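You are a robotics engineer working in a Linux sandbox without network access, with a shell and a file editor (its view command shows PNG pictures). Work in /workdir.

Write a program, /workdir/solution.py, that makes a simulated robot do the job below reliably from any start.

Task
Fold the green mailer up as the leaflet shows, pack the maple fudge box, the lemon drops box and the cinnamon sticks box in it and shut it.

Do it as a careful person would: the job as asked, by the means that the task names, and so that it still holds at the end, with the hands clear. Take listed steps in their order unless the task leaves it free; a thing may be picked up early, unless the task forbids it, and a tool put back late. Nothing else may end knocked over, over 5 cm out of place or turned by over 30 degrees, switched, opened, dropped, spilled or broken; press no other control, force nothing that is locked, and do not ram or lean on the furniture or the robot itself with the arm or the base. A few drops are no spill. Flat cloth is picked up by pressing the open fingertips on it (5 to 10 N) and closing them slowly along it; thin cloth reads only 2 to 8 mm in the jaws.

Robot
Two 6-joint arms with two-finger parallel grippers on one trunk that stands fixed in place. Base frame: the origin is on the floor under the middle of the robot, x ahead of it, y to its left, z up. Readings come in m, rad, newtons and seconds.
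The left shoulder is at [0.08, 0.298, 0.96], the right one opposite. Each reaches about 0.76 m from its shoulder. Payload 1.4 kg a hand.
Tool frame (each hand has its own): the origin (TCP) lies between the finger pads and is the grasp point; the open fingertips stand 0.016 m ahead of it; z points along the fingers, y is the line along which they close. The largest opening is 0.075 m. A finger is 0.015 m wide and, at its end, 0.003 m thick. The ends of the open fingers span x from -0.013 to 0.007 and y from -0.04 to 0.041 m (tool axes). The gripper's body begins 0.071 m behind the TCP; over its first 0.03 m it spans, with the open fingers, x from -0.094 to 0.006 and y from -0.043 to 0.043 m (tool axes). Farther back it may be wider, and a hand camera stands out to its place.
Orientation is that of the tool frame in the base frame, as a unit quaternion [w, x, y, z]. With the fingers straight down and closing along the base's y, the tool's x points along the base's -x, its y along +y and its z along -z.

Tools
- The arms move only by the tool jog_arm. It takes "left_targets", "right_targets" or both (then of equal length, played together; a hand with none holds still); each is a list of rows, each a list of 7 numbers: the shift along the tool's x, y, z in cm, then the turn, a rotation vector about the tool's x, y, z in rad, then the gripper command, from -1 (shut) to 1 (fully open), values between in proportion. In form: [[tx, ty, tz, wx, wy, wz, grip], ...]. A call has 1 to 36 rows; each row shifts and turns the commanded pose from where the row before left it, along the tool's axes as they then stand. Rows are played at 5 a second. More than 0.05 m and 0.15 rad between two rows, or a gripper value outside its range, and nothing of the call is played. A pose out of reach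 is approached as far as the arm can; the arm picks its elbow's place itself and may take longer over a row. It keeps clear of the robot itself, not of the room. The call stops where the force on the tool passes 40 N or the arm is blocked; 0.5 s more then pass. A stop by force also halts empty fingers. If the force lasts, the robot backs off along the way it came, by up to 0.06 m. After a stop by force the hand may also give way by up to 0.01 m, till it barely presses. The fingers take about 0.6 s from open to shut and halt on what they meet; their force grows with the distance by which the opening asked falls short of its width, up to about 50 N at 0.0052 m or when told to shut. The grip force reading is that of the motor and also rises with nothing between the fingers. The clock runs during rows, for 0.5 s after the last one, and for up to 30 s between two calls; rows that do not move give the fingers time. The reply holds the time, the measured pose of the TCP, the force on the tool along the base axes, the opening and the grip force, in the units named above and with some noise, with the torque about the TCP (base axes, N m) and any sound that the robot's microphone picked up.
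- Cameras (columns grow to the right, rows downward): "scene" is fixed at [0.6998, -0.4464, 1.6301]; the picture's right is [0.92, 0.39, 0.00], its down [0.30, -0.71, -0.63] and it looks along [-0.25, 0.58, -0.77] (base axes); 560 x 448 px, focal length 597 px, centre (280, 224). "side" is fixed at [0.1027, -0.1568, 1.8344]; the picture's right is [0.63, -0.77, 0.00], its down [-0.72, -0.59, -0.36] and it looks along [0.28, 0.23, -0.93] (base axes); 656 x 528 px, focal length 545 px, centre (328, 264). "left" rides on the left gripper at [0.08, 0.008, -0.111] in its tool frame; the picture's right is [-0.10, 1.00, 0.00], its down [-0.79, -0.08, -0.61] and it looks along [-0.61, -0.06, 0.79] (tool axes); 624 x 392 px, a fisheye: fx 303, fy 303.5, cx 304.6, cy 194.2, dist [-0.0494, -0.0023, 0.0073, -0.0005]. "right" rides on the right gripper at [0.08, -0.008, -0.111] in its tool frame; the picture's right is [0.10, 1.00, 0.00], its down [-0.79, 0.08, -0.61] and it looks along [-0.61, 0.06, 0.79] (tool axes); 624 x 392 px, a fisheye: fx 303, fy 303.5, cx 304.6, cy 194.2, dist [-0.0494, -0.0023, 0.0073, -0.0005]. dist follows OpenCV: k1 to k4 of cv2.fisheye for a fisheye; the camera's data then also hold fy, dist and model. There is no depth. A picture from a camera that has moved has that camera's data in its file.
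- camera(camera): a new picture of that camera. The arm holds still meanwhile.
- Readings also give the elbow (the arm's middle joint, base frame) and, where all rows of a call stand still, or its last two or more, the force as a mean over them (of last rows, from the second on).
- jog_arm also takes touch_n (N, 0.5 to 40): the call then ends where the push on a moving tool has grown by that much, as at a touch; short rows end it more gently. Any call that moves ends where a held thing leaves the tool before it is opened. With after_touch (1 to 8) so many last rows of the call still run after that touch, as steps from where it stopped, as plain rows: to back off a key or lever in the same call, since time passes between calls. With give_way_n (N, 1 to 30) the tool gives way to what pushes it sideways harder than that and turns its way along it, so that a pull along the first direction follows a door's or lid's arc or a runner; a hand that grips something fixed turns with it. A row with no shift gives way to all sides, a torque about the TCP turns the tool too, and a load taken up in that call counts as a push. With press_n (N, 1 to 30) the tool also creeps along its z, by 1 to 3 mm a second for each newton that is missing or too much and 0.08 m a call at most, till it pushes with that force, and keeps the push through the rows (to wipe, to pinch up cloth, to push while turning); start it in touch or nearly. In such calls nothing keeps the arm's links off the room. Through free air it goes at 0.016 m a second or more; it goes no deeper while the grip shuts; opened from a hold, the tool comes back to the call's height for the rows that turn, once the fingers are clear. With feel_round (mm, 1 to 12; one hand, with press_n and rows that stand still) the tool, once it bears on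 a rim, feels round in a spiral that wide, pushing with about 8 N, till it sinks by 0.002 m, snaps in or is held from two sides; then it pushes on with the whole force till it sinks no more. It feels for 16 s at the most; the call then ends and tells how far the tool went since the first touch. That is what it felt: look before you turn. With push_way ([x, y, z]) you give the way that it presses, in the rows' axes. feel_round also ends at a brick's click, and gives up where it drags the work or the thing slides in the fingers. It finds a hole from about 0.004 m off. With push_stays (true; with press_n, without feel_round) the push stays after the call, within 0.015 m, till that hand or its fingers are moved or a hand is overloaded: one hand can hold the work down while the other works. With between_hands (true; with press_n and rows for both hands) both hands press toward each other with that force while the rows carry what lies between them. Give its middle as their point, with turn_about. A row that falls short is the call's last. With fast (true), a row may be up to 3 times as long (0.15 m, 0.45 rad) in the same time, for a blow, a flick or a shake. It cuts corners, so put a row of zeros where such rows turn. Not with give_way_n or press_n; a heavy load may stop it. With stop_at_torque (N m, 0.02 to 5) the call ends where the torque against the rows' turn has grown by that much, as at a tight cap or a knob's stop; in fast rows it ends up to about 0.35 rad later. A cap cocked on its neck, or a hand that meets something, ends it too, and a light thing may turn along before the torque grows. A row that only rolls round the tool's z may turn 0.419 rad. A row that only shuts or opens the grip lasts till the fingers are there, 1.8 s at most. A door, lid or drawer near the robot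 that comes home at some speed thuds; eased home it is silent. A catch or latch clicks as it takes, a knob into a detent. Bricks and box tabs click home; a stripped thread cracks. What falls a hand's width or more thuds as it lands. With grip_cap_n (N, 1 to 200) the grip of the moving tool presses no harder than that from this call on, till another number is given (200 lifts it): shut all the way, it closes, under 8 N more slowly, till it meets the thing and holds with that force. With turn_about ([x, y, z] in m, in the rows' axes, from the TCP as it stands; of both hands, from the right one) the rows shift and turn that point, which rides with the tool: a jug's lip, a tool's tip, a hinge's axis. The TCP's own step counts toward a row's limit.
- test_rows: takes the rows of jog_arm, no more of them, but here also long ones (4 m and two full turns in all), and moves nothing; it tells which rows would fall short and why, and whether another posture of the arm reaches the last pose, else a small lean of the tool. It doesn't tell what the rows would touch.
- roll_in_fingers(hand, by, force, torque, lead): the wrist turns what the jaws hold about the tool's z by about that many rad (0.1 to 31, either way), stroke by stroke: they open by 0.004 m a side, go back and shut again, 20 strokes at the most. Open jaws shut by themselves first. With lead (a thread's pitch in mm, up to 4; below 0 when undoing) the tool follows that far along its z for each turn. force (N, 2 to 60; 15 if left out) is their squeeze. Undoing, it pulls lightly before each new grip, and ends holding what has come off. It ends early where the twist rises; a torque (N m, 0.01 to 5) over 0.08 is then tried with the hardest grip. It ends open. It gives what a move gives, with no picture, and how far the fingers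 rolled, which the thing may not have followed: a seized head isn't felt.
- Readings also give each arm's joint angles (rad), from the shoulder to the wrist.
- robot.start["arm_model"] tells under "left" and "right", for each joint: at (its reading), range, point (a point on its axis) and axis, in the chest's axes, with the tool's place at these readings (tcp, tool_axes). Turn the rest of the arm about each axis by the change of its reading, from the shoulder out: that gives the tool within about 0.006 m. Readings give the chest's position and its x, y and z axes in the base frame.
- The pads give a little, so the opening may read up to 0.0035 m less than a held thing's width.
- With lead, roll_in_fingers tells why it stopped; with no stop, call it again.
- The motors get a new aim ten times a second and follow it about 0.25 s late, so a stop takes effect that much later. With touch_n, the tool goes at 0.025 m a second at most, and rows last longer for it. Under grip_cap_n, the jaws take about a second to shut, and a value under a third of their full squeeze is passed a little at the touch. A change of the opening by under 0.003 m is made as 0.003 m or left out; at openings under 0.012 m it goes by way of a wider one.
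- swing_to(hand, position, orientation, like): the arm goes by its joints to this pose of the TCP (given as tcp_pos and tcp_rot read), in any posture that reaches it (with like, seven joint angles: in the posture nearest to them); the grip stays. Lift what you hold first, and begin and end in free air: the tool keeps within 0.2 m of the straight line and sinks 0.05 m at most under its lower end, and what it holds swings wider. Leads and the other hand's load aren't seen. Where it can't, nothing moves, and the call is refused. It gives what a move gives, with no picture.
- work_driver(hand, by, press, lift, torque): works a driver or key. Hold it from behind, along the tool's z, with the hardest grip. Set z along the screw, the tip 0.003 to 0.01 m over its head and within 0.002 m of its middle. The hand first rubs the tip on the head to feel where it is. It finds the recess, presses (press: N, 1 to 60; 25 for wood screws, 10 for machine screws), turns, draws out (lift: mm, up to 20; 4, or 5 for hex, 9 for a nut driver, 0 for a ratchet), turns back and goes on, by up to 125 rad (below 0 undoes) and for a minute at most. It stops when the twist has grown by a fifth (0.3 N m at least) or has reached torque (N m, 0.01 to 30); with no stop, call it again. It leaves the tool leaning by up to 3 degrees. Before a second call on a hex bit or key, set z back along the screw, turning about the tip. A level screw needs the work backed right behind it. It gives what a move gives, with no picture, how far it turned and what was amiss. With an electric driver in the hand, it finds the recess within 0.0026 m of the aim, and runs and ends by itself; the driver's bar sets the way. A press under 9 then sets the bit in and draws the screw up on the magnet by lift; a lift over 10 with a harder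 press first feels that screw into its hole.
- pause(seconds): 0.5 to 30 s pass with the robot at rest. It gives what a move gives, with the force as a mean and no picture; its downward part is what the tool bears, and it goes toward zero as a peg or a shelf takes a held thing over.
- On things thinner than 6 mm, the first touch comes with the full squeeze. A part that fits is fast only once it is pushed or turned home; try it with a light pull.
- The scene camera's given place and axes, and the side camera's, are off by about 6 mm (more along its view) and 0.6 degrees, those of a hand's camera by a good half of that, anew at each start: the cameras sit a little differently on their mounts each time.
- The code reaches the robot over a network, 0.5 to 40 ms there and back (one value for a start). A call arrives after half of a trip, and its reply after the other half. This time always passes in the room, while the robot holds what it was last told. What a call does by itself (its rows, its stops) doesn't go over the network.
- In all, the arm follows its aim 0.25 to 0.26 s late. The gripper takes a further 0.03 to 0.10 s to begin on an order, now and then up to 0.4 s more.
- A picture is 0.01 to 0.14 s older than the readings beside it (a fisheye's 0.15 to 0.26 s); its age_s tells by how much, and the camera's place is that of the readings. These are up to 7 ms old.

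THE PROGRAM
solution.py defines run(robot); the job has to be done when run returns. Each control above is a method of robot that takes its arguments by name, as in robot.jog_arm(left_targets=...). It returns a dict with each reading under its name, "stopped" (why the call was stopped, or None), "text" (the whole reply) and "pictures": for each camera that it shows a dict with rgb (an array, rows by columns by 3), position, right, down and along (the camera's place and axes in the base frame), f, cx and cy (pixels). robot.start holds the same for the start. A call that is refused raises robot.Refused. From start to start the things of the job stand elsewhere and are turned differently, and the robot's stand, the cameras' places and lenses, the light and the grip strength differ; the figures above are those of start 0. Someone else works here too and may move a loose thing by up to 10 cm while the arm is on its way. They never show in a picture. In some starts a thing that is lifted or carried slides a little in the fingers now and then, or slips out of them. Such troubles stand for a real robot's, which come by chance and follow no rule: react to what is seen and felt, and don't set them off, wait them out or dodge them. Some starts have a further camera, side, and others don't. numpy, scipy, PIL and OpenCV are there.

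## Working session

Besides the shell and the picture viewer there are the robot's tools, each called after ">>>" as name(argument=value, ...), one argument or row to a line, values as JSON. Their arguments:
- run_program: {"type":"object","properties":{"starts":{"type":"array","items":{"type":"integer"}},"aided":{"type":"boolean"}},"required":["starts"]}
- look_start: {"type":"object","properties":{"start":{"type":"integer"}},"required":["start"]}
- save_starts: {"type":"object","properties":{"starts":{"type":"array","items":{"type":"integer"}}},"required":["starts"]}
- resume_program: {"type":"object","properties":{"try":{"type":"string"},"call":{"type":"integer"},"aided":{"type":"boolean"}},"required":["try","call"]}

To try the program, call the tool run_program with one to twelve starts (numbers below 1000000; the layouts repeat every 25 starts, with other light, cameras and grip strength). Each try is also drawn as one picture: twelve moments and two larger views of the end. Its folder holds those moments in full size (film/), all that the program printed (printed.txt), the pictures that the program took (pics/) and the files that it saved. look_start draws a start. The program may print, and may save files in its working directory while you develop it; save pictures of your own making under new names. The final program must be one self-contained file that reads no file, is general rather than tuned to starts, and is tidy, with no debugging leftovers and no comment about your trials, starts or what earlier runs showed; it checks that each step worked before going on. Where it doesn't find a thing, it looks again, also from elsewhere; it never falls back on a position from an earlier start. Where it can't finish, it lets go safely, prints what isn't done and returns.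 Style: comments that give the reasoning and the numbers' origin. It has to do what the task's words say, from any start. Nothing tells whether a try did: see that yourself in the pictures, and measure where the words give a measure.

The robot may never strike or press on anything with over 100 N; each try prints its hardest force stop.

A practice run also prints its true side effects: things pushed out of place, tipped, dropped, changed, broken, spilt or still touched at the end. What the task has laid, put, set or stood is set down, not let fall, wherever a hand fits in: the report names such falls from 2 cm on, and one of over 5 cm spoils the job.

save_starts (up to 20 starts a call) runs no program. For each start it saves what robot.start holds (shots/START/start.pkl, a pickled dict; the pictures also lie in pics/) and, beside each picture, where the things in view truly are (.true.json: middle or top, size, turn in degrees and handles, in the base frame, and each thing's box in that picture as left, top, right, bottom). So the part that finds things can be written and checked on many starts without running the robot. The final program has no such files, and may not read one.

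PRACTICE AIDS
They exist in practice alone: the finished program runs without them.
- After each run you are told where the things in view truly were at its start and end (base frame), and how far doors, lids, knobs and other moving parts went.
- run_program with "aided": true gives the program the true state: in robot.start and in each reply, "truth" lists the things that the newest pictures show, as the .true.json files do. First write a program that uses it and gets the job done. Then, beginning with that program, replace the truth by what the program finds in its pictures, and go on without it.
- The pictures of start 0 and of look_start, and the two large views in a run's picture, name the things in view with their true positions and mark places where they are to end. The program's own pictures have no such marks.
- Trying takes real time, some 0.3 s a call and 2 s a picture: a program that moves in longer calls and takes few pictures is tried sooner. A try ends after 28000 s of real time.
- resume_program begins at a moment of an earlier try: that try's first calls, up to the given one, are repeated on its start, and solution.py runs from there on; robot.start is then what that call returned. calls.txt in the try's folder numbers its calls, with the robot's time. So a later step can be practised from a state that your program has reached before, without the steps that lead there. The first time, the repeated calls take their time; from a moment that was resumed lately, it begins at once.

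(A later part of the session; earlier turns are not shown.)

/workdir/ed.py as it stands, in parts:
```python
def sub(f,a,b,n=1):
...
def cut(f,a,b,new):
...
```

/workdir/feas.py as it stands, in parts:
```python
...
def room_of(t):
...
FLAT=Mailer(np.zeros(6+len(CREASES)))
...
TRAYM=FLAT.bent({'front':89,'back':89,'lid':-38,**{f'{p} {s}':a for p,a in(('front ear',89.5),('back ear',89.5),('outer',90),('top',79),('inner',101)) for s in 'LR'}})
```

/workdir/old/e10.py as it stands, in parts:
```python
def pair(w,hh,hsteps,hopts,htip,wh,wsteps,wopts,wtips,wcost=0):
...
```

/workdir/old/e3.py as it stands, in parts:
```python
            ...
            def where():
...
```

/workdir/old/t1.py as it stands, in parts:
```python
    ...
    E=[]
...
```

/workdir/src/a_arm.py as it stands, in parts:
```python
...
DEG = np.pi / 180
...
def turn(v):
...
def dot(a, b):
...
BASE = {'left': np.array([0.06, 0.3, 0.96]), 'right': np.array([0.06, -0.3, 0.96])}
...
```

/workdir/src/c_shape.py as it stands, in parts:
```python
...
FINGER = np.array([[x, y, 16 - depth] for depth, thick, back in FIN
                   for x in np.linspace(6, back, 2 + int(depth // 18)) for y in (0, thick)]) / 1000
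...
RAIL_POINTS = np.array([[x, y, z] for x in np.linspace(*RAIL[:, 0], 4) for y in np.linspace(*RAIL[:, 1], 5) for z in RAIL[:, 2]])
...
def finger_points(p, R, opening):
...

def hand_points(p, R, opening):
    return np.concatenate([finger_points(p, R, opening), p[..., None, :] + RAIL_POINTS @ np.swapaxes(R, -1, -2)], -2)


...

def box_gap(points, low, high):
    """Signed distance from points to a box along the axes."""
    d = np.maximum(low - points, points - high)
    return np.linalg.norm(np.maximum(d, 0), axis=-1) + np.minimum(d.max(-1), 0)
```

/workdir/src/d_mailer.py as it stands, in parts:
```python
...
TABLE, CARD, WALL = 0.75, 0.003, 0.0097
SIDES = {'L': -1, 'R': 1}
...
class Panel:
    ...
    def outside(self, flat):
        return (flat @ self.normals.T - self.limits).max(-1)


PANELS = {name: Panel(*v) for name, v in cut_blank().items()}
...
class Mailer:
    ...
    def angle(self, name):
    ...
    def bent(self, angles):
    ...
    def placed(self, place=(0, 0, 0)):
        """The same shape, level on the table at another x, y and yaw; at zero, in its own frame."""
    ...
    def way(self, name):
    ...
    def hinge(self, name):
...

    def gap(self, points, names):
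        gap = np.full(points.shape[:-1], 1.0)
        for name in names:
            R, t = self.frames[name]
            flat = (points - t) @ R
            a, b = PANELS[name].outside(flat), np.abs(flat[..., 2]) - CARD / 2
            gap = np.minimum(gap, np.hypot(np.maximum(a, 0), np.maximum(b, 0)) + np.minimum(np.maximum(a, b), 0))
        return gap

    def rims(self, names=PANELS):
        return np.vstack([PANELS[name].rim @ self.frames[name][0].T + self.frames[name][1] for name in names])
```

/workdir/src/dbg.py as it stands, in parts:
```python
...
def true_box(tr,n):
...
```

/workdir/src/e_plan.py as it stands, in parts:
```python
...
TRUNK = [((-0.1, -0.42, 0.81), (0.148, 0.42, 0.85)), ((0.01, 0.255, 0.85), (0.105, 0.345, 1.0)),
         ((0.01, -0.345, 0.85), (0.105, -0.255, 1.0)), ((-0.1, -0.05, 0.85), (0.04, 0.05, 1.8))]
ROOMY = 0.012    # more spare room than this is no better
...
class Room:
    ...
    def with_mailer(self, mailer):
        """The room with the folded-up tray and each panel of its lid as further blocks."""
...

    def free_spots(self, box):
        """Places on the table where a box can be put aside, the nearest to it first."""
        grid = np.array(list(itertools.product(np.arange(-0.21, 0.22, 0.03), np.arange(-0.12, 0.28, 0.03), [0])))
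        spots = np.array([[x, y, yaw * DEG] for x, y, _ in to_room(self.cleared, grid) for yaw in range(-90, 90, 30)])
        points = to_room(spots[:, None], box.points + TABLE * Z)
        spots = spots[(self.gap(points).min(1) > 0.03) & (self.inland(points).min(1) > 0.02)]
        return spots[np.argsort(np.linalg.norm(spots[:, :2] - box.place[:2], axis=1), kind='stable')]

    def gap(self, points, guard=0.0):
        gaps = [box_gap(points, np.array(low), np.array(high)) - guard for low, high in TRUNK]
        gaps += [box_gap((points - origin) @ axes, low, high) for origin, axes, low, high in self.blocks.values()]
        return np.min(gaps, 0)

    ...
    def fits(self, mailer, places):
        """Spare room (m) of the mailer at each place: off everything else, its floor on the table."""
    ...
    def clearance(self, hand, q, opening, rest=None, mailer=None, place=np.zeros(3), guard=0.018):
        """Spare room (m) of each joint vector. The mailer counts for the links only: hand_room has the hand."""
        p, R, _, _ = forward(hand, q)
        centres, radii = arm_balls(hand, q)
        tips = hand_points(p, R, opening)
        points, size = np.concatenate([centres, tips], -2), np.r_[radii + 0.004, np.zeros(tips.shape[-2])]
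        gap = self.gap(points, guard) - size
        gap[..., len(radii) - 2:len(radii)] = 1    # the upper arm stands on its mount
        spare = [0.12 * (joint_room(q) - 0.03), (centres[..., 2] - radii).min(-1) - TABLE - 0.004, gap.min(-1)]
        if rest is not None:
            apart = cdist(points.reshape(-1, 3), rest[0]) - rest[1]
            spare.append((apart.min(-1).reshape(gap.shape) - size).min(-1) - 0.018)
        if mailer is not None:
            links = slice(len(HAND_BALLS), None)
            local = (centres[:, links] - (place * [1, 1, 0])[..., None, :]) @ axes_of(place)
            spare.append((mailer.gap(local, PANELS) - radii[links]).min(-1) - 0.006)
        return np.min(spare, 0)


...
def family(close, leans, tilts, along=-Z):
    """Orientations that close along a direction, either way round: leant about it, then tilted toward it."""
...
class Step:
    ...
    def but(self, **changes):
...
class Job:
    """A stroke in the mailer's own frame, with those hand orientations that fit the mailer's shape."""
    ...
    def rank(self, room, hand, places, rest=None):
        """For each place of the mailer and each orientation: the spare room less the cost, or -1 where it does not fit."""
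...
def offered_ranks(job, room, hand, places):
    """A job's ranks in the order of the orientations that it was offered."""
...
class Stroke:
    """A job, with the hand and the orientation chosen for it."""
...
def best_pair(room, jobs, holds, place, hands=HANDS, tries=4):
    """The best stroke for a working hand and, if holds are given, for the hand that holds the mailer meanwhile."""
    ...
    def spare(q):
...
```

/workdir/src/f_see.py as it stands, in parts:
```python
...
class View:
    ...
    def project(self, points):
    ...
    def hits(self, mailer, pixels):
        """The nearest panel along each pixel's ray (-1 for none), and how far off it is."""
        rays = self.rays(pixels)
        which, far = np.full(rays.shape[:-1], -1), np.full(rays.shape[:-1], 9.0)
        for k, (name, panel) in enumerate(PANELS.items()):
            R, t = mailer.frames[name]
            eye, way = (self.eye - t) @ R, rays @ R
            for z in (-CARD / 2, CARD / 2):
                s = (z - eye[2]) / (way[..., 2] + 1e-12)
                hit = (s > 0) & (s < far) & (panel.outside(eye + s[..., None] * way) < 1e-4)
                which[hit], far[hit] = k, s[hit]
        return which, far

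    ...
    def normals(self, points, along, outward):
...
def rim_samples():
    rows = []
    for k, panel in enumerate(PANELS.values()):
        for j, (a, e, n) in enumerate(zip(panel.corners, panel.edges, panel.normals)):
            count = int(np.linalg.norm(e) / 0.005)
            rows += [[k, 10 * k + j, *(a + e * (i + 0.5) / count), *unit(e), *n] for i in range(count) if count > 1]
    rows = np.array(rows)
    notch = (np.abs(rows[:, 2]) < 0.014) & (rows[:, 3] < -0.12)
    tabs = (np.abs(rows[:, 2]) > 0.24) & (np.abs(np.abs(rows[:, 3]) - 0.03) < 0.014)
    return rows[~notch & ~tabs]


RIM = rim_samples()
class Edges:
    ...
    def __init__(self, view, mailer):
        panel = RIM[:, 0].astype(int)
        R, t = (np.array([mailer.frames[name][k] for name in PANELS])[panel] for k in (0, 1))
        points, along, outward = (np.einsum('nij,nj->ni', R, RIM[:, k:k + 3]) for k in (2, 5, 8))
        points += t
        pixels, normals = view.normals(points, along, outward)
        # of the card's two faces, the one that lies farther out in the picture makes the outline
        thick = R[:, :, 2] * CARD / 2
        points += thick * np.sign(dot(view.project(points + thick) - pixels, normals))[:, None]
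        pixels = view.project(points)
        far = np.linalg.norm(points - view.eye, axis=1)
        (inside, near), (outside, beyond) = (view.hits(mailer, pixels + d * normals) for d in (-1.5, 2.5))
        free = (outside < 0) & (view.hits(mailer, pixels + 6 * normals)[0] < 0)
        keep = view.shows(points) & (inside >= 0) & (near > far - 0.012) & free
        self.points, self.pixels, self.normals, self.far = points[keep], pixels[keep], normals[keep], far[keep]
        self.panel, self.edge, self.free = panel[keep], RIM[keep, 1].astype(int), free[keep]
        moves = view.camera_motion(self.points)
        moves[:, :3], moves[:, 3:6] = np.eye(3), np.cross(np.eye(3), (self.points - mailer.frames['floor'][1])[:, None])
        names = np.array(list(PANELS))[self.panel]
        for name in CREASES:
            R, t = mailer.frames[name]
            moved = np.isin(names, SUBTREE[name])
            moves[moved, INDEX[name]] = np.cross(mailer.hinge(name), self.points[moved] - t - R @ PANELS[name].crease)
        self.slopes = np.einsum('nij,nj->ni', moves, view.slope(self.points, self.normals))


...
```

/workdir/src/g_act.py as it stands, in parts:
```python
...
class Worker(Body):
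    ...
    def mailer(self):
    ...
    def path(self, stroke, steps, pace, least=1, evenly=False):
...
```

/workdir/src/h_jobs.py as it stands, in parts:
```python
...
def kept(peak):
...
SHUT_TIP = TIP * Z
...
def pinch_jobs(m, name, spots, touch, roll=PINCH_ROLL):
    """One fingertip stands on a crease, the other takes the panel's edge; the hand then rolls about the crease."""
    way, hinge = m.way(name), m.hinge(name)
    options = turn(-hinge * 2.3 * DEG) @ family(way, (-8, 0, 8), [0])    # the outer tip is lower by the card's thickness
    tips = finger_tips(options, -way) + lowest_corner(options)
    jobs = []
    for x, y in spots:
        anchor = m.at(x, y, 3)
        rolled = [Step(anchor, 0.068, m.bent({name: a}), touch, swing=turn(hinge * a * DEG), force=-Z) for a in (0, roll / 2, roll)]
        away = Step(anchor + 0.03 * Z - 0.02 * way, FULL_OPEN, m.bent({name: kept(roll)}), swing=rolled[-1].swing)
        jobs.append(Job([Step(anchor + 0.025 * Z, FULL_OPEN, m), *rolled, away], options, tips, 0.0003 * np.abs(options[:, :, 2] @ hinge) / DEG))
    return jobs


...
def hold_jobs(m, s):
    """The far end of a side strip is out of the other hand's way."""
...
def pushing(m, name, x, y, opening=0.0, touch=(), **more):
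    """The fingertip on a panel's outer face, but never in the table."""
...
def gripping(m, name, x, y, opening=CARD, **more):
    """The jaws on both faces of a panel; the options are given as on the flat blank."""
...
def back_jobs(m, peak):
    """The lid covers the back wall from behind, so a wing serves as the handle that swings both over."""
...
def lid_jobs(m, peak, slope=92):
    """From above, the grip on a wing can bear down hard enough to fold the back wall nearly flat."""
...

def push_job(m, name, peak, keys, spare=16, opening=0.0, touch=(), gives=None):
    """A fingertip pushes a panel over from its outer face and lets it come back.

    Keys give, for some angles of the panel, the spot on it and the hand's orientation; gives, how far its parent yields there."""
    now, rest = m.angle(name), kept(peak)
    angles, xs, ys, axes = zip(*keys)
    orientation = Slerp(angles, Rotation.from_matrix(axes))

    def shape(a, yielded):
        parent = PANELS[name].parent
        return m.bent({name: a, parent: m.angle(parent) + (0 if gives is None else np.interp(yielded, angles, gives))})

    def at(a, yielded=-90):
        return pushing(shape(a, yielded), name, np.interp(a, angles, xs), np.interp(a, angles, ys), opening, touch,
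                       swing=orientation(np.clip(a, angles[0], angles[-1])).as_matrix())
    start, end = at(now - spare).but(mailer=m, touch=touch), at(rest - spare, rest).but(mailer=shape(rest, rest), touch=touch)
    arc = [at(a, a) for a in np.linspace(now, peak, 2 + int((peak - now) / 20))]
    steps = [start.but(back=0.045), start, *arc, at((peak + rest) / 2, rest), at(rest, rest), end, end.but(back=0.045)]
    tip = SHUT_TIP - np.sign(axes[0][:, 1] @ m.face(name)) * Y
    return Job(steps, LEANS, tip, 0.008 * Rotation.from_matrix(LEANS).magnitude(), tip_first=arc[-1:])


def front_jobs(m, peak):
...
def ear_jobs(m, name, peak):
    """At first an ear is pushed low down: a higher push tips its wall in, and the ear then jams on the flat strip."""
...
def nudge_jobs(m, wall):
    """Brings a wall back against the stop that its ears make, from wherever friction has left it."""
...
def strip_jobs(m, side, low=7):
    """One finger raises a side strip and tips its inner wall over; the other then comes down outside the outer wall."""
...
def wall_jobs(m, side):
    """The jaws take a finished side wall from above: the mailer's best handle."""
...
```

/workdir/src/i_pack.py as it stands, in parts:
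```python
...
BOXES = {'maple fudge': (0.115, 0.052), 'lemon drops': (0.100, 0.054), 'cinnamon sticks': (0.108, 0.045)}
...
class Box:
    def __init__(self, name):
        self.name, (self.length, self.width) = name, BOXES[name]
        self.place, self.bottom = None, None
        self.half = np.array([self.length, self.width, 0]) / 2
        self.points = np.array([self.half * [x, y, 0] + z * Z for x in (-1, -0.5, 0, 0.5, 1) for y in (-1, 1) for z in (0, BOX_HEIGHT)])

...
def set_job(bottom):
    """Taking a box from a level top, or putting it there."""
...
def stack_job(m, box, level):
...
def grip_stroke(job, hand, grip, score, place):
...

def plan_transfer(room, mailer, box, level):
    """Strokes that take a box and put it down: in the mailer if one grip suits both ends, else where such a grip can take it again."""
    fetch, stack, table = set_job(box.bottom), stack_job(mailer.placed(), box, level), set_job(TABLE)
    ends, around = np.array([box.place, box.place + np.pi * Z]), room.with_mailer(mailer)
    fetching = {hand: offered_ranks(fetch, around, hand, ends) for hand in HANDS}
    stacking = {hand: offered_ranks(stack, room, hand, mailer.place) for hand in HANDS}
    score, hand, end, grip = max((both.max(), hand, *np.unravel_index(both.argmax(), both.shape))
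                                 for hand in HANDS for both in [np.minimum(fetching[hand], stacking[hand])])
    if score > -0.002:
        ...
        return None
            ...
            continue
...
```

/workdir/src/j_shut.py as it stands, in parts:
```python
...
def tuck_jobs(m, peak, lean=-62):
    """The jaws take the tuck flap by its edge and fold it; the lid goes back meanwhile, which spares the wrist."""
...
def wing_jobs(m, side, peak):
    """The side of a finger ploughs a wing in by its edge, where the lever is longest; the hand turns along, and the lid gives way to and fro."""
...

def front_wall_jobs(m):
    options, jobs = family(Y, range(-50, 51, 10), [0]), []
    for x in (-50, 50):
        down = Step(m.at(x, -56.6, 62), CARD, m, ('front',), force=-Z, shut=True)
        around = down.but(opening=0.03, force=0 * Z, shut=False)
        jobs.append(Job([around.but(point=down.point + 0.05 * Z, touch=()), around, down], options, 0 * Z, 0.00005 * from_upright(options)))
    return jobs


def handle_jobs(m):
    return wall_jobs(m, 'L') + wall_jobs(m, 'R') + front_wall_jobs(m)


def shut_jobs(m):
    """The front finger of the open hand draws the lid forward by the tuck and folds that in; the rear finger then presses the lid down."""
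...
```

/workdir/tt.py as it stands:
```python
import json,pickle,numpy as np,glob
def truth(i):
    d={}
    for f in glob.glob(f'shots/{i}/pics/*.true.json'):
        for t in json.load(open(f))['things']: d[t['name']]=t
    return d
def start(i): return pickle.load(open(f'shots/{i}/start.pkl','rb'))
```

View /workdir/v/s.png

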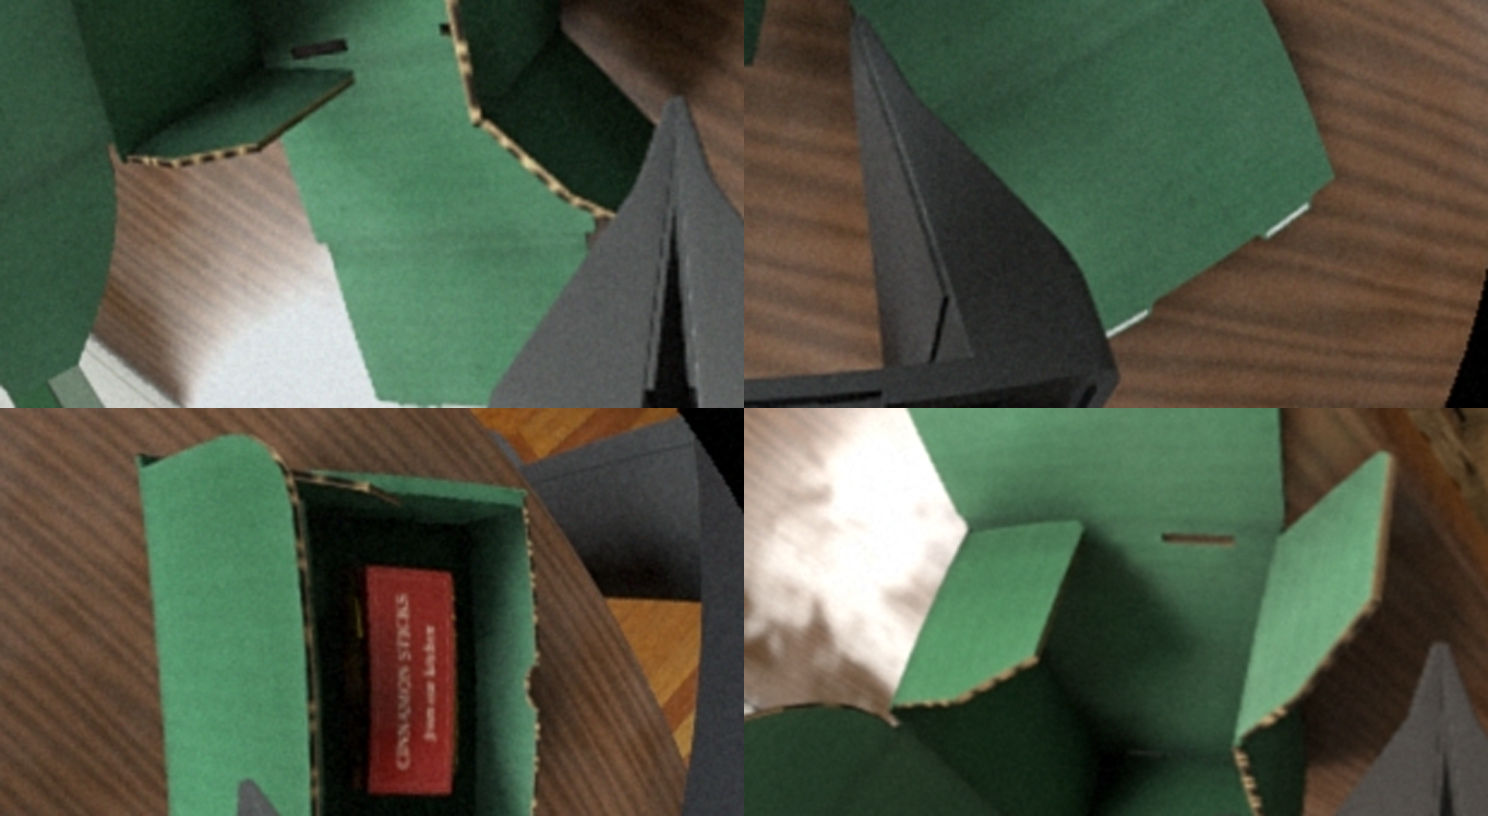

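```bash
cd /workdir; cat ed.py; mkdir -p old/exp; mv src/e[0-9]*.py old/exp/; cp -r src old/src_ctx10
cat > /tmp/p1.py <<'E'
import sys; sys.path.insert(0,'/workdir')
from ed import *
sub('f_see','''        points += thick * np.sign(dot(view.project(points + thick) - pixels, normals))[:, None]
''','''        points += thick * np.sign(np.where(RIM[keep_all, 11], dot(view.project(points + thick) - pixels, normals), dot(view.eye - points, thick)))[:, None]
'''.replace('keep_all',':'))
sub('f_see','''    for k, panel in enumerate(PANELS.values()):
        for j,''','''    for k, (name, panel) in enumerate(PANELS.items()):
        for j,''')
sub('f_see','''    rows = np.array(rows)
''','''    rows = np.array(rows)
    beyond = rows[:, 2:5] + 0.0003 * rows[:, 8:11]    # a crease is where the flat blank goes on
    creased = [any(PANELS[n].outside(point) < 0 and (PANELS[n].parent == name or PANELS[name].parent == n) for n in PANELS)
               for point, name in zip(beyond, np.array(list(PANELS))[rows[:, 0].astype(int)])]
    rows = np.c_[rows, creased]
''')
cut('j_shut','def front_wall_jobs','def handle_jobs','''def front_wall_jobs(m):
    options, jobs = family(Z, range(-50, 51, 10), [0], Y), []
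    for x in (-50, 50):
        down = gripping(m, 'front', x, -114, force=-Z)
        around = down.but(opening=0.03, force=0 * Z, shut=False)
        jobs.append(Job([around.but(point=down.point + 0.055 * m.way('front'), touch=()), around, down], options, 0 * Z, 0.003 * np.abs(options[:, 0, 2])))
    return jobs


def side_wall_jobs(m):
    return [job for side in SIDES if m.angle('outer ' + side) > 80 for job in wall_jobs(m, side)]


''')
sub('j_shut',"return wall_jobs(m, 'L') + wall_jobs(m, 'R') + front_wall_jobs(m)","return side_wall_jobs(m) + front_wall_jobs(m)")
E
python /tmp/p1.py; grep -n "def sub" -A12 ed.py | head -5; cat t1.py | head -30
```

```text
def sub(f,a,b,n=1):
    f='/workdir/src/'+f if '/' not in f else f
    s=open(f).read(); assert s.count(a)>=1,(f,a); open(f,'w').write(s.replace(a,b) if n==0 else s.replace(a,b,n))
def cut(f,a,b,new):
    "replace from the start of a up to (not including) b; b=None: to the end"
    f='/workdir/src/'+f if '/' not in f else f
    s=open(f).read(); i=s.index(a); j=len(s) if b is None else s.index(b,i+1); open(f,'w').write(s[:i]+new+s[j:])
1:def sub(f,a,b,n=1):
2-    f='/workdir/src/'+f if '/' not in f else f
3-    s=open(f).read(); assert s.count(a)>=1,(f,a); open(f,'w').write(s.replace(a,b) if n==0 else s.replace(a,b,n))
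4-def cut(f,a,b,new):
5-    "replace from the start of a up to (not including) b; b=None: to the end"
from feas import *
TRAY=FLAT.bent({'front':88,'back':88,'lid':-38,**{f'{p} {s}':90 for p in('front ear','back ear','outer','top','inner') for s in 'LR'}})
for i in map(int,sys.argv[1:]):
    t=truth(i); r=room_of(t); P={4:(.39,0,-80),11:(.39,0,-80),9:(.34,.12,-80)}.get(i,(.35,.2,-80)); m=TRAY.placed((*P[:2],P[2]*DEG)); out=[]; t0=time.time()
    for lv,n in enumerate(BOXES):
        b=true_box(t,n); r.blocks.pop(n); s=f'{n[:3]}{b.place[:2].round(2)}'
        for k in range(3):
            try: A,B,done=plan_transfer(r,m,b,lv)
            except Failed as e: s+=' FAIL'; break
            s+=f' {A.hand[0]}{from_upright(A.R[None])[0]:.0f}/{A.score*1000:.0f}'
            if done: break
            b.place,b.bottom=B.place,TABLE; s+=f'@{B.place[:2].round(2)}'
        out.append(s)
    print(i,' | '.join(out),round(time.time()-t0),flush=True)Traceback (most recent call last):
  File "/tmp/p1.py", line 3, in <module>
    sub('f_see','''        points += thick * np.sign(dot(view.project(points + thick) - pixels, normals))[:, None]
    ~~~^^^^^^^^^^^^^^^^^^^^^^^^^^^^^^^^^^^^^^^^^^^^^^^^^^^^^^^^^^^^^^^^^^^^^^^^^^^^^^^^^^^^^^^^^^^^^^^^^^^^^^^^^^^
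    ''','''        points += thick * np.sign(np.where(RIM[keep_all, 11], dot(view.project(points + thick) - pixels, normals), dot(view.eye - points, thick)))[:, None]
    ^^^^^^^^^^^^^^^^^^^^^^^^^^^^^^^^^^^^^^^^^^^^^^^^^^^^^^^^^^^^^^^^^^^^^^^^^^^^^^^^^^^^^^^^^^^^^^^^^^^^^^^^^^^^^^^^^^^^^^^^^^^^^^^^^^^^^^^^^^^^^^^^^^^^^^^^^^^^^^^^^^
    '''.replace('keep_all',':'))
    ^^^^^^^^^^^^^^^^^^^^^^^^^^^^
  File "/workdir/ed.py", line 3, in sub
    s=open(f).read(); assert s.count(a)>=1,(f,a); open(f,'w').write(s.replace(a,b) if n==0 else s.replace(a,b,n))
      ~~~~^^^
FileNotFoundError: [Errno 2] No such file or directory: '/workdir/src/f_see'
```

```bash
cd /workdir; sed -i "s#f='/workdir/src/'+f if '/' not in f else f#f='/workdir/src/'+f+('' if f.endswith('.py') else '.py') if '/' not in f else f#" ed.py; python /tmp/p1.py
cat > src/k_folds.py <<'E'


# --------------------------------------------------- the folds, in their order
class Fold:
    """The work on one crease: its strokes, how they are played, the angles that they leave and the least that will do."""

    def __init__(self, name, least, act, jobs, result, holds=None, hands=HANDS):
        self.name, self.least, self.act, self.jobs = name, least, act, jobs
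        self.result, self.holds, self.hands = result, holds, hands

    def done(self, mailer):
        return mailer.angle(self.name) >= self.least


def strip_holds(m):
    return hold_jobs(m, -1) + hold_jobs(m, 1)


def strip_pinch(side):
    strip = [f'{part} {side}' for part in ('inner', 'top', 'outer')]
    return Fold(strip[0], 12, 'pinch', lambda m: pinch_jobs(m, strip[0], [(SIDES[side] * 170.5, 0)], (*strip, 'table')), {strip[0]: 22})


def both_ears(wall, angle):
    return {f'{wall} ear {side}': angle for side in SIDES}


def ear_folds(side, holds, hand):
    return [Fold(name, 78, 'push', lambda m, name=name: ear_jobs(m, name, 152), {name: 87}, holds, [hand])
            for name in (f'back ear {side}', f'front ear {side}')]


def strip_fold(side, holds, hand):
    result = {f'outer {side}': 90, f'top {side}': 79, f'inner {side}': 101, f'front ear {side}': 90, f'back ear {side}': 90, 'front': 89, 'back': 89}
    return Fold(f'outer {side}', 85, 'roll_strip', lambda m: strip_jobs(m, side), result, holds, [hand])


def wing_fold(side, hand):
    """Under 92 degrees, a wing comes down on top of the side wall."""
    return Fold('wing ' + side, 92, 'push', lambda m: wing_jobs(m, side, 158), {'wing ' + side: 98}, handle_jobs, [hand])


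BESIDE_BACK = ('back ear L', 'back ear R', 'wing L', 'wing R', 'outer L', 'outer R', 'back', 'table')
FRONT = [Fold('front', 55, 'raise_front', lambda m: pinch_jobs(m, 'front', [(-45, -57), (45, -57)], ('front', 'floor', 'table')), {'front': 73})]
# The strips' ends are pinched up first, while nothing stands in the hand's way. Where a wall
# is folded nearly flat, its ears meet the side strips and are bent back.
WALLS = [strip_pinch('L'), strip_pinch('R'),
         Fold('back', 12, 'pinch', lambda m: pinch_jobs(m, 'back', [(-108, 55), (108, 55)], BESIDE_BACK), {'back': 19}),
         Fold('back', 50, 'swing', lambda m: back_jobs(m, 128), {'back': 66, 'lid': 0}, strip_holds),
         Fold('back', 84, 'bear_over', lambda m: lid_jobs(m, 154), {'back': 91, 'lid': -31, **both_ears('back', -39)}, strip_holds, ['left']),
         Fold('front', 84, 'push_over', lambda m: front_jobs(m, 155), {'front': 93, **both_ears('front', -37)}, strip_holds, ['left']),
         *ear_folds('L', strip_holds, 'left'),
         *(Fold(wall, 86, 'nudge', lambda m, wall=wall: nudge_jobs(m, wall), {wall: 91}, strip_holds, ['left']) for wall in ('back', 'front')),
         strip_fold('L', strip_holds, 'left')]
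RIGHT_SIDE = [*ear_folds('R', side_wall_jobs, 'right'), strip_fold('R', side_wall_jobs, 'right')]
# The tuck flap is only half folded: its spring is what holds the lid shut.
LID = [Fold('tuck', 55, 'swing', lambda m: tuck_jobs(m, 118), {'tuck': 69, 'lid': -38}, handle_jobs),
       wing_fold('L', 'left'), wing_fold('R', 'right'),
       Fold('lid', 85, 'shut', shut_jobs, {'lid': 91, 'tuck': 90, 'wing L': 95, 'wing R': 95})]


# ---------------------------------------------------------- where to work
def places_near(room, mailer, step, angle):
    """Free places for the mailer, and what it costs to go there. Little else stands on the table, but its side edges are not looked for."""
    shifts = np.arange(-0.24, 0.241, step)
    moves = np.array(list(itertools.product(shifts, shifts, np.arange(-88, 89, angle) * DEG)))
    places = mailer.place + moves
    reach = np.min([np.linalg.norm(places[:, :2] - base[:2], axis=1) for base in BASE.values()], 0)
    places = places[(reach < 0.5) & (places[:, 0] > 0.2) & (np.linalg.norm(places[:, :2] - room.cleared[:2], axis=1) < 0.26)]
    places = np.vstack([mailer.place, places[room.fits(mailer, places) > 0]])
    moves = np.abs(places - mailer.place)
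    return places, 0.01 * np.linalg.norm(moves * [1, 1, 0.15], axis=1) + 0.002 * moves.any(1)


def top_rank(room, jobs, hand, places):
    return np.max([job.rank(room, hand, places).max(1, initial=-1) for job in jobs], 0)


def folding_places(room, mailer, folds):
    """Places at which all these folds can be made, the roomiest first."""
    places, cost = places_near(room, mailer, 0.02, 8)
    shape, tasks = mailer.placed(), []
    for fold in folds:
        tasks.append((fold.jobs(shape), fold.holds and fold.holds(shape), fold.hands))
        shape = shape.bent(fold.result)
    for jobs, _, hands in sorted(tasks, key=lambda task: sum(job.spare.size * len(job.steps) for job in task[0])):
        score = np.max([top_rank(room, jobs, hand, places) for hand in hands], 0)
        places, cost = (a[score > -1] for a in (places, cost + score.max(initial=0) - score))
    for place in places[np.argsort(cost)][:40]:
        if all(best_pair(room, jobs, holds, place, hands)[1] for jobs, holds, hands in tasks if holds):
            yield place


def packing_places(room, mailer, boxes):
    """Places at which the boxes still outside can be packed, with as few as can be put down on the way."""
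    places, cost = places_near(room, mailer, 0.04, 22)
    transfers = [Transfer(mailer, box, level) for level, box in enumerate(boxes) if not box.packed]
    found = []
    for place, price in zip(places[np.argsort(cost)], np.sort(cost)):
        if len(found) > 5 and price > min(total for total, _ in found):
            break
        for transfer in transfers[::-1]:
            price += transfer.price(room, mailer.placed(place))
            if price > 1:
                break
        else:
            found.append((price, place))
    for _, place in sorted(found, key=lambda pair: pair[0]):
        if all(transfer.plan(room, mailer.placed(place)) for transfer in transfers):
            yield place


def plan_slide(room, mailer, goal):
    """Grips that take the mailer to a place, one after the other, each with the places that it passes."""
    start, jobs = mailer.place, [job for job in handle_jobs(mailer.placed()) if len(job.kept)]
    need = min(0, room.fits(mailer, start[None])[0] - 0.002)
    for via in ((start + goal) / 2, np.r_[goal[:2], start[2]], np.r_[start[:2], goal[2]]):
        way = np.vstack([start] + [np.linspace(a, b, 2 + int(np.abs((b - a) / [0.012, 0.012, 0.06]).max()))[1:] for a, b in ((start, via), (via, goal))])
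        if room.fits(mailer, way).min() < need:
            continue
        ranks, legs, at = [(job, hand, job.rank(room, hand, way)) for job in jobs for hand in HANDS], [], 0
        while ranks and at < len(way) - 1:
            count, score, k, job, hand = max(((np.sum(worst > -1), worst[worst > -1].min(initial=1), k, job, hand) for job, hand, rank in ranks
                                              for k, worst in enumerate(np.minimum.accumulate(rank[at:]).T)), key=lambda found: found[:2])
            if count < 2:
                break
            legs.append((Stroke(job, hand, k, score, way[at]), way[at + 1:at + count]))
            at += count - 1
        if at == len(way) - 1:
            return legs
    return None
E
cat > /tmp/p2.py <<'E'
import sys; sys.path.insert(0,'/workdir')
from ed import *
cut('i_pack','def plan_transfer',None,'''class Transfer:
    """A box's way into the mailer: in one grip if that suits both ends, else by a spot on the table where such a grip can take it again."""

    def __init__(self, mailer, box, level):
        self.box, self.ends = box, np.array([box.place, box.place + np.pi * Z])
        self.fetch, self.stack, self.table = set_job(box.bottom), stack_job(mailer.placed(), box, level), set_job(TABLE)

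    def price(self, room, mailer):
        """Ranks the grips at both ends, and gives what speaks against this place of the mailer."""
        self.around = room.with_mailer(mailer).without(self.box.name)
        self.fetching = {hand: offered_ranks(self.fetch, self.around, hand, self.ends) for hand in HANDS}
        self.stacking = {hand: offered_ranks(self.stack, room.without(self.box.name), hand, mailer.place) for hand in HANDS}
        self.direct = max((both.max(), hand, *np.unravel_index(both.argmax(), both.shape))
                          for hand in HANDS for both in [np.minimum(self.fetching[hand], self.stacking[hand])])
        fetch, stack = (max(ranks.max() for ranks in by_hand.values()) for by_hand in (self.fetching, self.stacking))
        return ROOMY - max(self.direct[0], min(fetch, stack) - 0.006 if stack > 0 else -1)

    def plan(self, room, mailer):
        """The strokes that take the box and put it down, and whether it is then packed."""
        if self.price(room, mailer) > 1:
            return None
        score, hand, end, grip = self.direct
        if score > -0.002:
            return grip_stroke(self.fetch, hand, grip, score, self.ends[end]), grip_stroke(self.stack, hand, grip, score, mailer.place), True
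        enough = min(0.001, max(ranks.max() for ranks in self.fetching.values()) - 0.002)
        for spot in self.around.free_spots(self.box):
            if min(np.linalg.norm(spot[:2] - base[:2]) for base in BASE.values()) > 0.5:    # the reach of an upright hand
                continue
            both = np.array([spot, spot + np.pi * Z])
            there = {hand: offered_ranks(self.table, self.around, hand, both) for hand in HANDS}
            if max(np.minimum(there[hand], self.stacking[hand]).max() for hand in HANDS) < 0:
                continue
            for hand in HANDS:
                scores = np.minimum(self.fetching[hand][:, None], there[hand])
                if scores.max() > enough:
                    end, way, grip = np.unravel_index(scores.argmax(), scores.shape)
                    return (grip_stroke(self.fetch, hand, grip, scores.max(), self.ends[end]),
                            grip_stroke(self.table, hand, grip, scores.max(), both[way]), False)
        return None
''')
sub('i_pack','self.place, self.bottom = None, None','self.place, self.bottom, self.packed = None, None, False')
sub('e_plan','''    def free_spots(''','''    def without(self, name):
        room = copy.copy(self)
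        room.blocks = {key: block for key, block in self.blocks.items() if key != name}
        return room

    def free_spots(''')
sub('h_jobs','''    way, hinge = m.way(name), m.hinge(name)
    options = turn(-hinge''','''    way, hinge = PANELS[name].way, PANELS[name].axis
    options = turn(-hinge''')
E
python /tmp/p2.py
cat > t6.py <<'E'
from feas import *
def pl(p): return f'({p[0]:.2f},{p[1]:.2f},{p[2]/DEG:.0f})'
for i in map(int,sys.argv[1:]):
    t=truth(i); r=room_of(t); m=FLAT.placed(r.cleared); out=[pl(m.place)]
    s,a,_=best_pair(r,FRONT[0].jobs(FLAT),None,m.place); out.append(f'front {s*1000:.0f}'); m=m.bent(FRONT[0].result)
    boxes=[true_box(t,n) for n in BOXES]
    for name,folds in (('A',WALLS),('B',RIGHT_SIDE),('C',None),('D',LID)):
        t0=time.time(); ok=False
        for k,p in enumerate(folding_places(r,m,folds) if folds else packing_places(r,m,boxes)):
            legs=[] if np.all(p==m.place) else plan_slide(r,m,p)
            if legs is not None: ok=True; break
        if not ok: out.append(name+' FAIL'); p=np.array([.35,.2,-1.5]); legs=[]; k=-1
        m=m.placed(p); s=f'{name}{pl(p)}k{k} '+''.join(l[0].hand[0] for l in legs)+f' {time.time()-t0:.0f}s '
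        if folds:
            for f in folds:
                sh=m.placed(); q,a,b=best_pair(r,f.jobs(sh),f.holds and f.holds(sh),p,f.hands); s+=(a.hand[0] if a else '?')+f'{q*1000:.0f}'; m=m.bent(f.result)
        else:
            for lv,b in enumerate(boxes):
                x=Transfer(m,b,lv).plan(r,m); s+=(x[0].hand[0]+f'{x[0].score*1000:.0f}'+('' if x[2] else '*')) if x else '?'; r=r.without(b.name)
        out.append(s)
    print(i,' | '.join(out),flush=True)
E
timeout 550 python t6.py 8
```

```text
Traceback (most recent call last):
  File "/workdir/t6.py", line 9, in <module>
    for k,p in enumerate(folding_places(r,m,folds) if folds else packing_places(r,m,boxes)):
               ~~~~~~~~~^^^^^^^^^^^^^^^^^^^^^^^^^^^^^^^^^^^^^^^^^^^^^^^^^^^^^^^^^^^^^^^^^^^
  File "/workdir/src/k_folds.py", line 84, in folding_places
    tasks.append((fold.jobs(shape), fold.holds and fold.holds(shape), fold.hands))
                  ~~~~~~~~~^^^^^^^
  File "/workdir/src/k_folds.py", line 51, in <lambda>
    Fold('front', 84, 'push_over', lambda m: front_jobs(m, 155), {'front': 93, **both_ears('front', -37)}, strip_holds, ['left']),
                                             ~~~~~~~~~~^^^^^^^^
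  File "/workdir/src/h_jobs.py", line 139, in front_jobs
    return [push_job(m, 'front', peak, [(a, s * 68, -112, hand_axes([-0.12, 0.1, -0.98], X, s)) for a in (0, 180)]) for s in SIDES.values()]
            ~~~~~~~~^^^^^^^^^^^^^^^^^^^^^^^^^^^^^^^^^^^^^^^^^^^^^^^^^^^^^^^^^^^^^^^^^^^^^^^^^^^^^^^^^^^^^^^^^^^^^^^
  File "/workdir/src/h_jobs.py", line 131, in push_job
    start, end = at(now - spare).but(mailer=m, touch=touch), at(rest - spare, rest).but(mailer=shape(rest, rest), touch=touch)
                 ~~^^^^^^^^^^^^^
  File "/workdir/src/h_jobs.py", line 129, in at
    return pushing(shape(a, yielded), name, np.interp(a, angles, xs), np.interp(a, angles, ys), opening, touch,
                   ~~~~~^^^^^^^^^^^^
  File "/workdir/src/h_jobs.py", line 126, in shape
    return m.bent({name: a, parent: m.angle(parent) + (0 if gives is None else np.interp(yielded, angles, gives))})
                                    ~~~~~~~^^^^^^^^
  File "/workdir/src/d_mailer.py", line 73, in angle
    return self.state[INDEX[name]] / DEG
                      ~~~~~^^^^^^
KeyError: 'floor'
```

```bash
cd /workdir; cat > /tmp/p3.py <<'E'
import sys; sys.path.insert(0,'/workdir')
from ed import *
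cut('h_jobs','def push_job','    tip = SHUT_TIP - np.sign','''def push_job(m, name, peak, keys, spare=16, opening=0.0, touch=()):
    """A fingertip pushes a panel over from its outer face and lets it come back.

    Keys give, for some angles of the panel, the spot on it and the hand's orientation."""
    now, rest = m.angle(name), kept(peak)
    angles, xs, ys, axes = zip(*keys)
    orientation = Slerp(angles, Rotation.from_matrix(axes))

    def at(a):
        return pushing(m.bent({name: a}), name, np.interp(a, angles, xs), np.interp(a, angles, ys), opening, touch,
                       swing=orientation(np.clip(a, angles[0], angles[-1])).as_matrix())
    start, end = at(now - spare).but(mailer=m, touch=touch), at(rest - spare).but(mailer=m.bent({name: rest}), touch=touch)
    arc = [at(a) for a in np.linspace(now, peak, 2 + int((peak - now) / 20))]
    steps = [start.but(back=0.045), start, *arc, at((peak + rest) / 2), at(rest), end, end.but(back=0.045)]
''')
E
python /tmp/p3.py; timeout 550 python t6.py 8
```

```text
8 (0.40,0.19,-44) | front 12 | A(0.34,0.21,-92)k0 l 18s l12l12l9r10l-2l6l5l-1l7l8l8 | B(0.34,0.21,-84)k0 l 23s r6r5r12 | C(0.34,0.21,-62)k0 l 80s r5*l1*l1 | D(0.32,0.21,-86)k0 l 128s r11l4r4l9
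```

```bash
cd /workdir; cat > t7.py <<'E'
from feas import *
import cProfile,pstats
t=truth(8); r=room_of(t); m=TRAYM.placed((.34,.21,-62*DEG)); boxes=[true_box(t,n) for n in BOXES]
print(len(FINGER),len(RAIL_POINTS),len(places_near(r,m,.02,8)[0]),[[ (len(j.spare),len(j.steps)) for j in f.jobs(m.placed())] for f in LID])
for g in (folding_places(r,m,LID),packing_places(r,m,boxes)):
    p=cProfile.Profile(); p.enable(); print(next(g)); p.disable(); s=pstats.Stats(p); 
    for k,v in sorted(s.stats.items(),key=lambda kv:-kv[1][3])[:16]: print(k[2][:20],v[0],round(v[2],1),round(v[3],1),end=' | ')
    print()
E
python t7.py
```

```text
72 40 4847 [[(1, 14), (1, 14), (1, 14), (1, 14), (2, 14), (2, 14), (2, 14), (2, 14), (2, 14), (2, 14), (2, 14), (2, 14), (1, 14), (1, 14), (1, 14), (1, 14)], [(76, 15)], [(76, 15)], [(0, 14)]]
[0.32 0.21 -1.501]
<built-in method bui 1 0.0 160.2 | folding_places 1 0.0 160.2 | rank 475 0.3 155.9 | clearance 1123 1.3 153.7 | top_rank 6 0.0 153.1 | gap 1124 8.8 135.7 | box_gap 10456 35.7 124.2 | <method 'reduce' of  100748 91.2 91.2 | <method 'max' of 'nu 49855 0.0 64.7 | _amax 49855 0.0 64.6 | norm 12076 8.1 31.2 | gap 2433 4.3 14.4 | outside 36431 2.9 10.1 | <built-in method bui 4 0.0 3.5 | <genexpr> 15 0.0 3.5 | best_pair 11 0.0 3.5 | 
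[0.34 0.21 -1.082]
<built-in method bui 1 0.0 90.6 | packing_places 1 0.0 90.6 | price 999 0.0 89.2 | offered_ranks 3998 0.1 89.1 | rank 3998 0.6 89.0 | clearance 6359 0.6 83.5 | gap 6361 4.5 71.7 | box_gap 62968 14.4 66.2 | <method 'reduce' of  349636 54.0 54.0 | <method 'max' of 'nu 140534 0.1 38.7 | _amax 140534 0.1 38.6 | norm 62977 2.1 16.1 | gap 3982 2.1 6.5 | outside 67541 1.3 4.3 | inverse 14258 1.3 3.6 | forward 12718 0.8 2.6 | 
```

```bash
cd /workdir; cat > /tmp/p4.py <<'E'
import sys; sys.path.insert(0,'/workdir')
from ed import *
cut('c_shape','def box_gap',None,'''def box_gap(points, low, high, origin=0 * Z, axes=np.eye(3)):
    """Signed distance from points to a box."""
    d = np.abs(axes.T @ points.reshape(-1, 3).T - (origin @ axes + np.add(low, high) / 2)[:, None]) - np.subtract(high, low)[:, None] / 2
    inside = np.minimum(d.max(0), 0)
    np.maximum(d, 0, out=d)
    return (np.sqrt(np.einsum('ij,ij->j', d, d)) + inside).reshape(points.shape[:-1])
''')
sub('c_shape','''def hand_points(p, R, opening):
    return np.concatenate([finger_points(p, R, opening), p[..., None, :] + RAIL_POINTS @ np.swapaxes(R, -1, -2)], -2)
''','''def hand_corners(p, R, opening):
    """Enough points of the fingers and their rail to keep them off large things."""
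    half = np.array([[6, 2.5, 16], [-5, 2.5, 16], [6, 11, -14], [-33, 11, -14], [-62, 19, -39]]) / 1000 + opening / 2 * Y
    half = np.vstack([half, np.array([[x, 58, z] for x in (9, -43, -96) for z in (-55, -71)]) / 1000])
    return p[..., None, :] + np.vstack([half, half * [1, -1, 1]]) @ np.swapaxes(R, -1, -2)
''')
sub('e_plan','tips = hand_points(p, R, opening)','tips = hand_corners(p, R, opening)')
sub('e_plan','''        gaps = [box_gap(points, np.array(low), np.array(high)) - guard for low, high in TRUNK]
        gaps += [box_gap((points - origin) @ axes, low, high) for origin, axes, low, high in self.blocks.values()]
''','''        gaps = [box_gap(points, low, high) - guard for low, high in TRUNK]
        gaps += [box_gap(points, low, high, origin, axes) for origin, axes, low, high in self.blocks.values()]
''')
sub('d_mailer','''        return (flat @ self.normals.T - self.limits).max(-1)''','''        return (self.normals @ flat.reshape(-1, 3).T - self.limits[:, None]).max(0).reshape(flat.shape[:-1])''')
cut('d_mailer','    def gap(self, points','    def rims','''    def gap(self, points, names):
        columns = points.reshape(-1, 3).T
        gap = np.full(columns.shape[1], 1.0)
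        for name in names:
            (R, t), panel = self.frames[name], PANELS[name]
            ways = np.vstack([panel.normals, Z]) @ R.T
            d = ways @ columns - (ways @ t + np.r_[panel.limits, 0])[:, None]
            a, b = d[:-1].max(0), np.abs(d[-1]) - CARD / 2
            gap = np.minimum(gap, np.sqrt(np.maximum(a, 0) ** 2 + np.maximum(b, 0) ** 2) + np.minimum(np.maximum(a, b), 0))
        return gap.reshape(points.shape[:-1])

''')
E
python /tmp/p4.py; grep -n hand_points src/*.py; export OMP_NUM_THREADS=1 OPENBLAS_NUM_THREADS=1; python t7.py
```

```text
72 40 4847 [[(1, 14), (1, 14), (1, 14), (1, 14), (2, 14), (2, 14), (2, 14), (2, 14), (2, 14), (2, 14), (2, 14), (2, 14), (1, 14), (1, 14), (1, 14), (1, 14)], [(76, 15)], [(76, 15)], [(0, 14)]]
[0.32 0.21 -1.501]
<built-in method bui 1 0.0 20.4 | folding_places 1 0.0 20.4 | rank 467 0.3 17.5 | top_rank 6 0.0 15.6 | clearance 1124 0.6 14.9 | gap 1125 0.1 8.3 | box_gap 10465 5.8 7.3 | gap 2434 3.3 4.5 | <method 'reduce' of  90092 3.0 3.0 | <built-in method bui 4 0.0 2.7 | <genexpr> 15 0.0 2.7 | best_pair 11 0.0 2.7 | best_strokes 52 0.0 2.0 | inverse 3328 0.7 1.6 | forward 3340 0.5 1.4 | arm_balls 1670 0.6 1.4 | 
[0.34 0.21 -1.082]
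<built-in method bui 1 0.0 19.1 | packing_places 1 0.0 19.1 | price 999 0.0 18.5 | offered_ranks 3998 0.0 18.2 | rank 3998 0.5 18.2 | clearance 6359 0.3 12.8 | gap 6361 0.1 4.2 | box_gap 62968 3.1 3.9 | gap 3982 2.2 3.7 | inverse 14258 1.2 3.6 | forward 12718 0.9 2.9 | cross 53952 0.8 2.6 | arm_balls 6359 0.6 2.3 | moveaxis 161856 0.5 1.6 | <method 'reduce' of  286668 1.3 1.3 | __getitem__ 81262 0.7 1.0 | 
```

```bash
cd /workdir; export OMP_NUM_THREADS=1 OPENBLAS_NUM_THREADS=1; (python t6.py 4 9 11 2 15 14 7 23 13 16 5 20 > /tmp/a.txt 2>&1 &) ; (python t6.py 0 1 3 6 10 12 17 18 19 21 22 24 > /tmp/b.txt 2>&1 &); sleep 420; cat /tmp/a.txt /tmp/b.txt
```

```text
4 (0.42,-0.14,-80) | front -1000 | A(0.34,0.10,-96)k0 r 5s l12l12l9r10l9l11l5l-1l12l10l12 | B(0.34,0.10,-88)k0 l 6s r6r5r10 | C(0.34,0.10,-88)k0  18s r4r6r6 | D(0.34,0.10,-88)k0  10s r11l6r6l8
9 (0.32,0.04,-82) | front -1000 | A FAIL | A(0.35,0.20,-86)k-1  3s l12l12l9r-1l9l11l5l-1l12l10l12 | B(0.35,0.20,-86)k0  5s r6r5r12 | C(0.27,0.12,-86)k0 r 37s r4r6r6 | D(0.31,0.16,-94)k0 r 23s r11l4r6l9
11 (0.43,-0.18,-81) | front -1000 | A(0.37,0.06,-105)k0 r 5s l12l10l9r10l6l11l5l-1l11l10l12 | B(0.37,0.06,-97)k0 l 6s r6r5r11 | C(0.37,0.06,-97)k0  18s r4r6r6 | D(0.33,0.04,-81)k0 l 9s l11l7r6l9
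2 (0.24,0.21,-25) | front -1000 | A FAIL | A(0.35,0.20,-86)k-1  3s l11l6l9?-1000l9l11?-1000l-1l11l10?-1000 | B(0.31,0.22,-78)k0 r 2s r4r4r7 | C(0.27,0.14,-78)k0 l 21s r4r6l5 | D(0.31,0.10,-94)k0 r 14s r11l4r6l9
15 (0.32,0.21,-7) | front 12 | A FAIL | A(0.35,0.20,-86)k-1  3s l12l12l9r-1l9l11?-1000l-1l12l10l7 | B(0.35,0.20,-86)k0  3s r6r5r12 | C(0.31,0.12,-130)k0 l 21s r4l4l4 | D(0.31,0.16,-98)k0 l 15s r11l-2r6l9
14 (0.32,0.23,-78) | front -1000 | A(0.34,0.17,-86)k0 r 4s l12l12l9r10l9l8l5l-1l12l10l7 | B(0.34,0.17,-86)k0  3s r6r5r12 | C(0.34,0.13,-42)k0 l 18s r4l-1l3 | D(0.32,0.17,-90)k0 l 16s r11l6r6l9
7 (0.39,0.27,-49) | front 10 | A(0.34,0.27,-89)k0 l 5s l12l12l9r-1l2l10l5l-1l10l10l10 | B(0.34,0.21,-81)k0 l 2s r6r5r12 | C(0.34,0.25,-59)k0 l 12s l5*l0l3 | D(0.32,0.25,-83)k0 l 15s r11l6r6l9
23 (0.39,0.17,-69) | front 1 | A(0.33,0.16,-93)k0 r 4s l12l12l9r10l2l8l5l-1l10l10l7 | B(0.35,0.16,-85)k0 l 4s r6r5r12 | C(0.35,0.12,-41)k0 l 16s r4l-1l3 | D(0.33,0.16,-89)k0 l 16s r11l6r6l9
0 (0.33,0.27,-36) | front 12 | A(0.34,0.23,-84)k2 l 6s l12l12l9r-1l9l9l5l-1l12l10l12 | B(0.34,0.23,-84)k0  2s r5r5r11 | C(0.34,0.27,-84)k0 l 18s l5*l2l4 | D(0.30,0.21,-92)k0 l 20s r11l3r6l9
1 (0.33,0.19,-35) | front 12 | A(0.35,0.17,-91)k2 l 5s l12l12l9r10l9l11l2l-1l12l10l7 | B(0.35,0.17,-83)k0 l 3s r6r5r12 | C(0.35,0.13,-17)k0 l 16s r4l-1l3 | D(0.37,0.13,-65)k0 l 15s l11l9r-1l9
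3 (0.32,0.23,-44) | front 12 | A FAIL | A(0.35,0.20,-86)k-1  2s l12l12l9r-1l9l11?-1000l-1l12l10l7 | B(0.35,0.20,-86)k0  3s r6r5r12 | C(0.31,0.12,-130)k0 l 19s r4l4l4 | D(0.31,0.16,-98)k0 l 14s r11l-2r6l9
6 (0.35,0.23,-42) | front 12 | A(0.35,0.21,-90)k0 l 4s l12l12l9r10l7l10l5l-1l10l10l10 | B(0.35,0.21,-82)k0 l 3s r6r5r12 | C(0.35,0.21,-60)k0 l 15s r5*l3*l1 | D(0.31,0.21,-92)k0 l 19s r11l6r6l9
10 (0.30,0.21,-48) | front 10 | A(0.34,0.15,-88)k0 r 4s l12l12l9r10l9l8l5l-1l11l10l11 | B(0.34,0.15,-88)k0  3s r6r5r12 | C(0.34,0.11,-44)k0 l 16s r4l-1l3 | D(0.36,0.11,-68)k0 l 15s l11l9r6l9
12 (0.34,0.25,-46) | front 12 | A(0.34,0.21,-94)k0 r 5s l12l12l9r10l1l6l5l-1l6l6l6 | B(0.34,0.19,-86)k0 l 3s r6r5r12 | C(0.34,0.23,-64)k0 l 16s r5*l3*l1 | D(0.30,0.21,-88)k0 r 20s r6l6r3l9
17 (0.34,0.25,-68) | front 8 | A(0.36,0.19,-92)k0 l 4s l12l12l9r10l2l10l5l-1l10l10l10 | B(0.36,0.19,-84)k0 l 3s r6r5r12 | C(0.36,0.23,-62)k0 l 16s l2*l2*l1 | D(0.32,0.17,-94)k0 l 20s r11l6r6l9
18 (0.29,0.15,-52) | front 4 | A FAIL | A(0.35,0.20,-86)k-1  2s l11l12l9r-1l9l11?-1000l-1l11l10?-1000 | B(0.35,0.20,-86)k0  3s r6r5r11 | C(0.35,0.12,-42)k0 l 20s r4r5l4 | D(0.37,0.12,-66)k0 l 15s l11l9r-1l9
```

```bash
cd /workdir; python -c "
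from lib import *
ims=[cv2.resize(start(i)['pictures'][c]['rgb'],(700,560),interpolation=cv2.INTER_CUBIC) for i,c in ((8,'scene'),(8,'side'),(19,'scene'),(9,'scene'))]
cv2.imwrite('v/s.png',np.vstack([np.hstack(ims[:2]),np.hstack(ims[2:])])[...,::-1])
print([i for i in range(40) if 'side' not in start(i)['pictures']])"; cat /tmp/a.txt /tmp/b.txt | grep -E "^(13|16|5|20|19|21|22|24) " | cut -c1-110
```

```text
[]
13 (0.28,0.19,-17) | front 12 | A FAIL | A(0.35,0.20,-86)k-1  3s l10l12l9?-1000l9l11?-1000l-1l11l10?-1000 | B(
19 (0.28,0.17,-41) | front 7 | A FAIL | A(0.35,0.20,-86)k-1  3s l10l12l9?-1000l9l11?-1000l-1l11l10?-1000 | B(0
```

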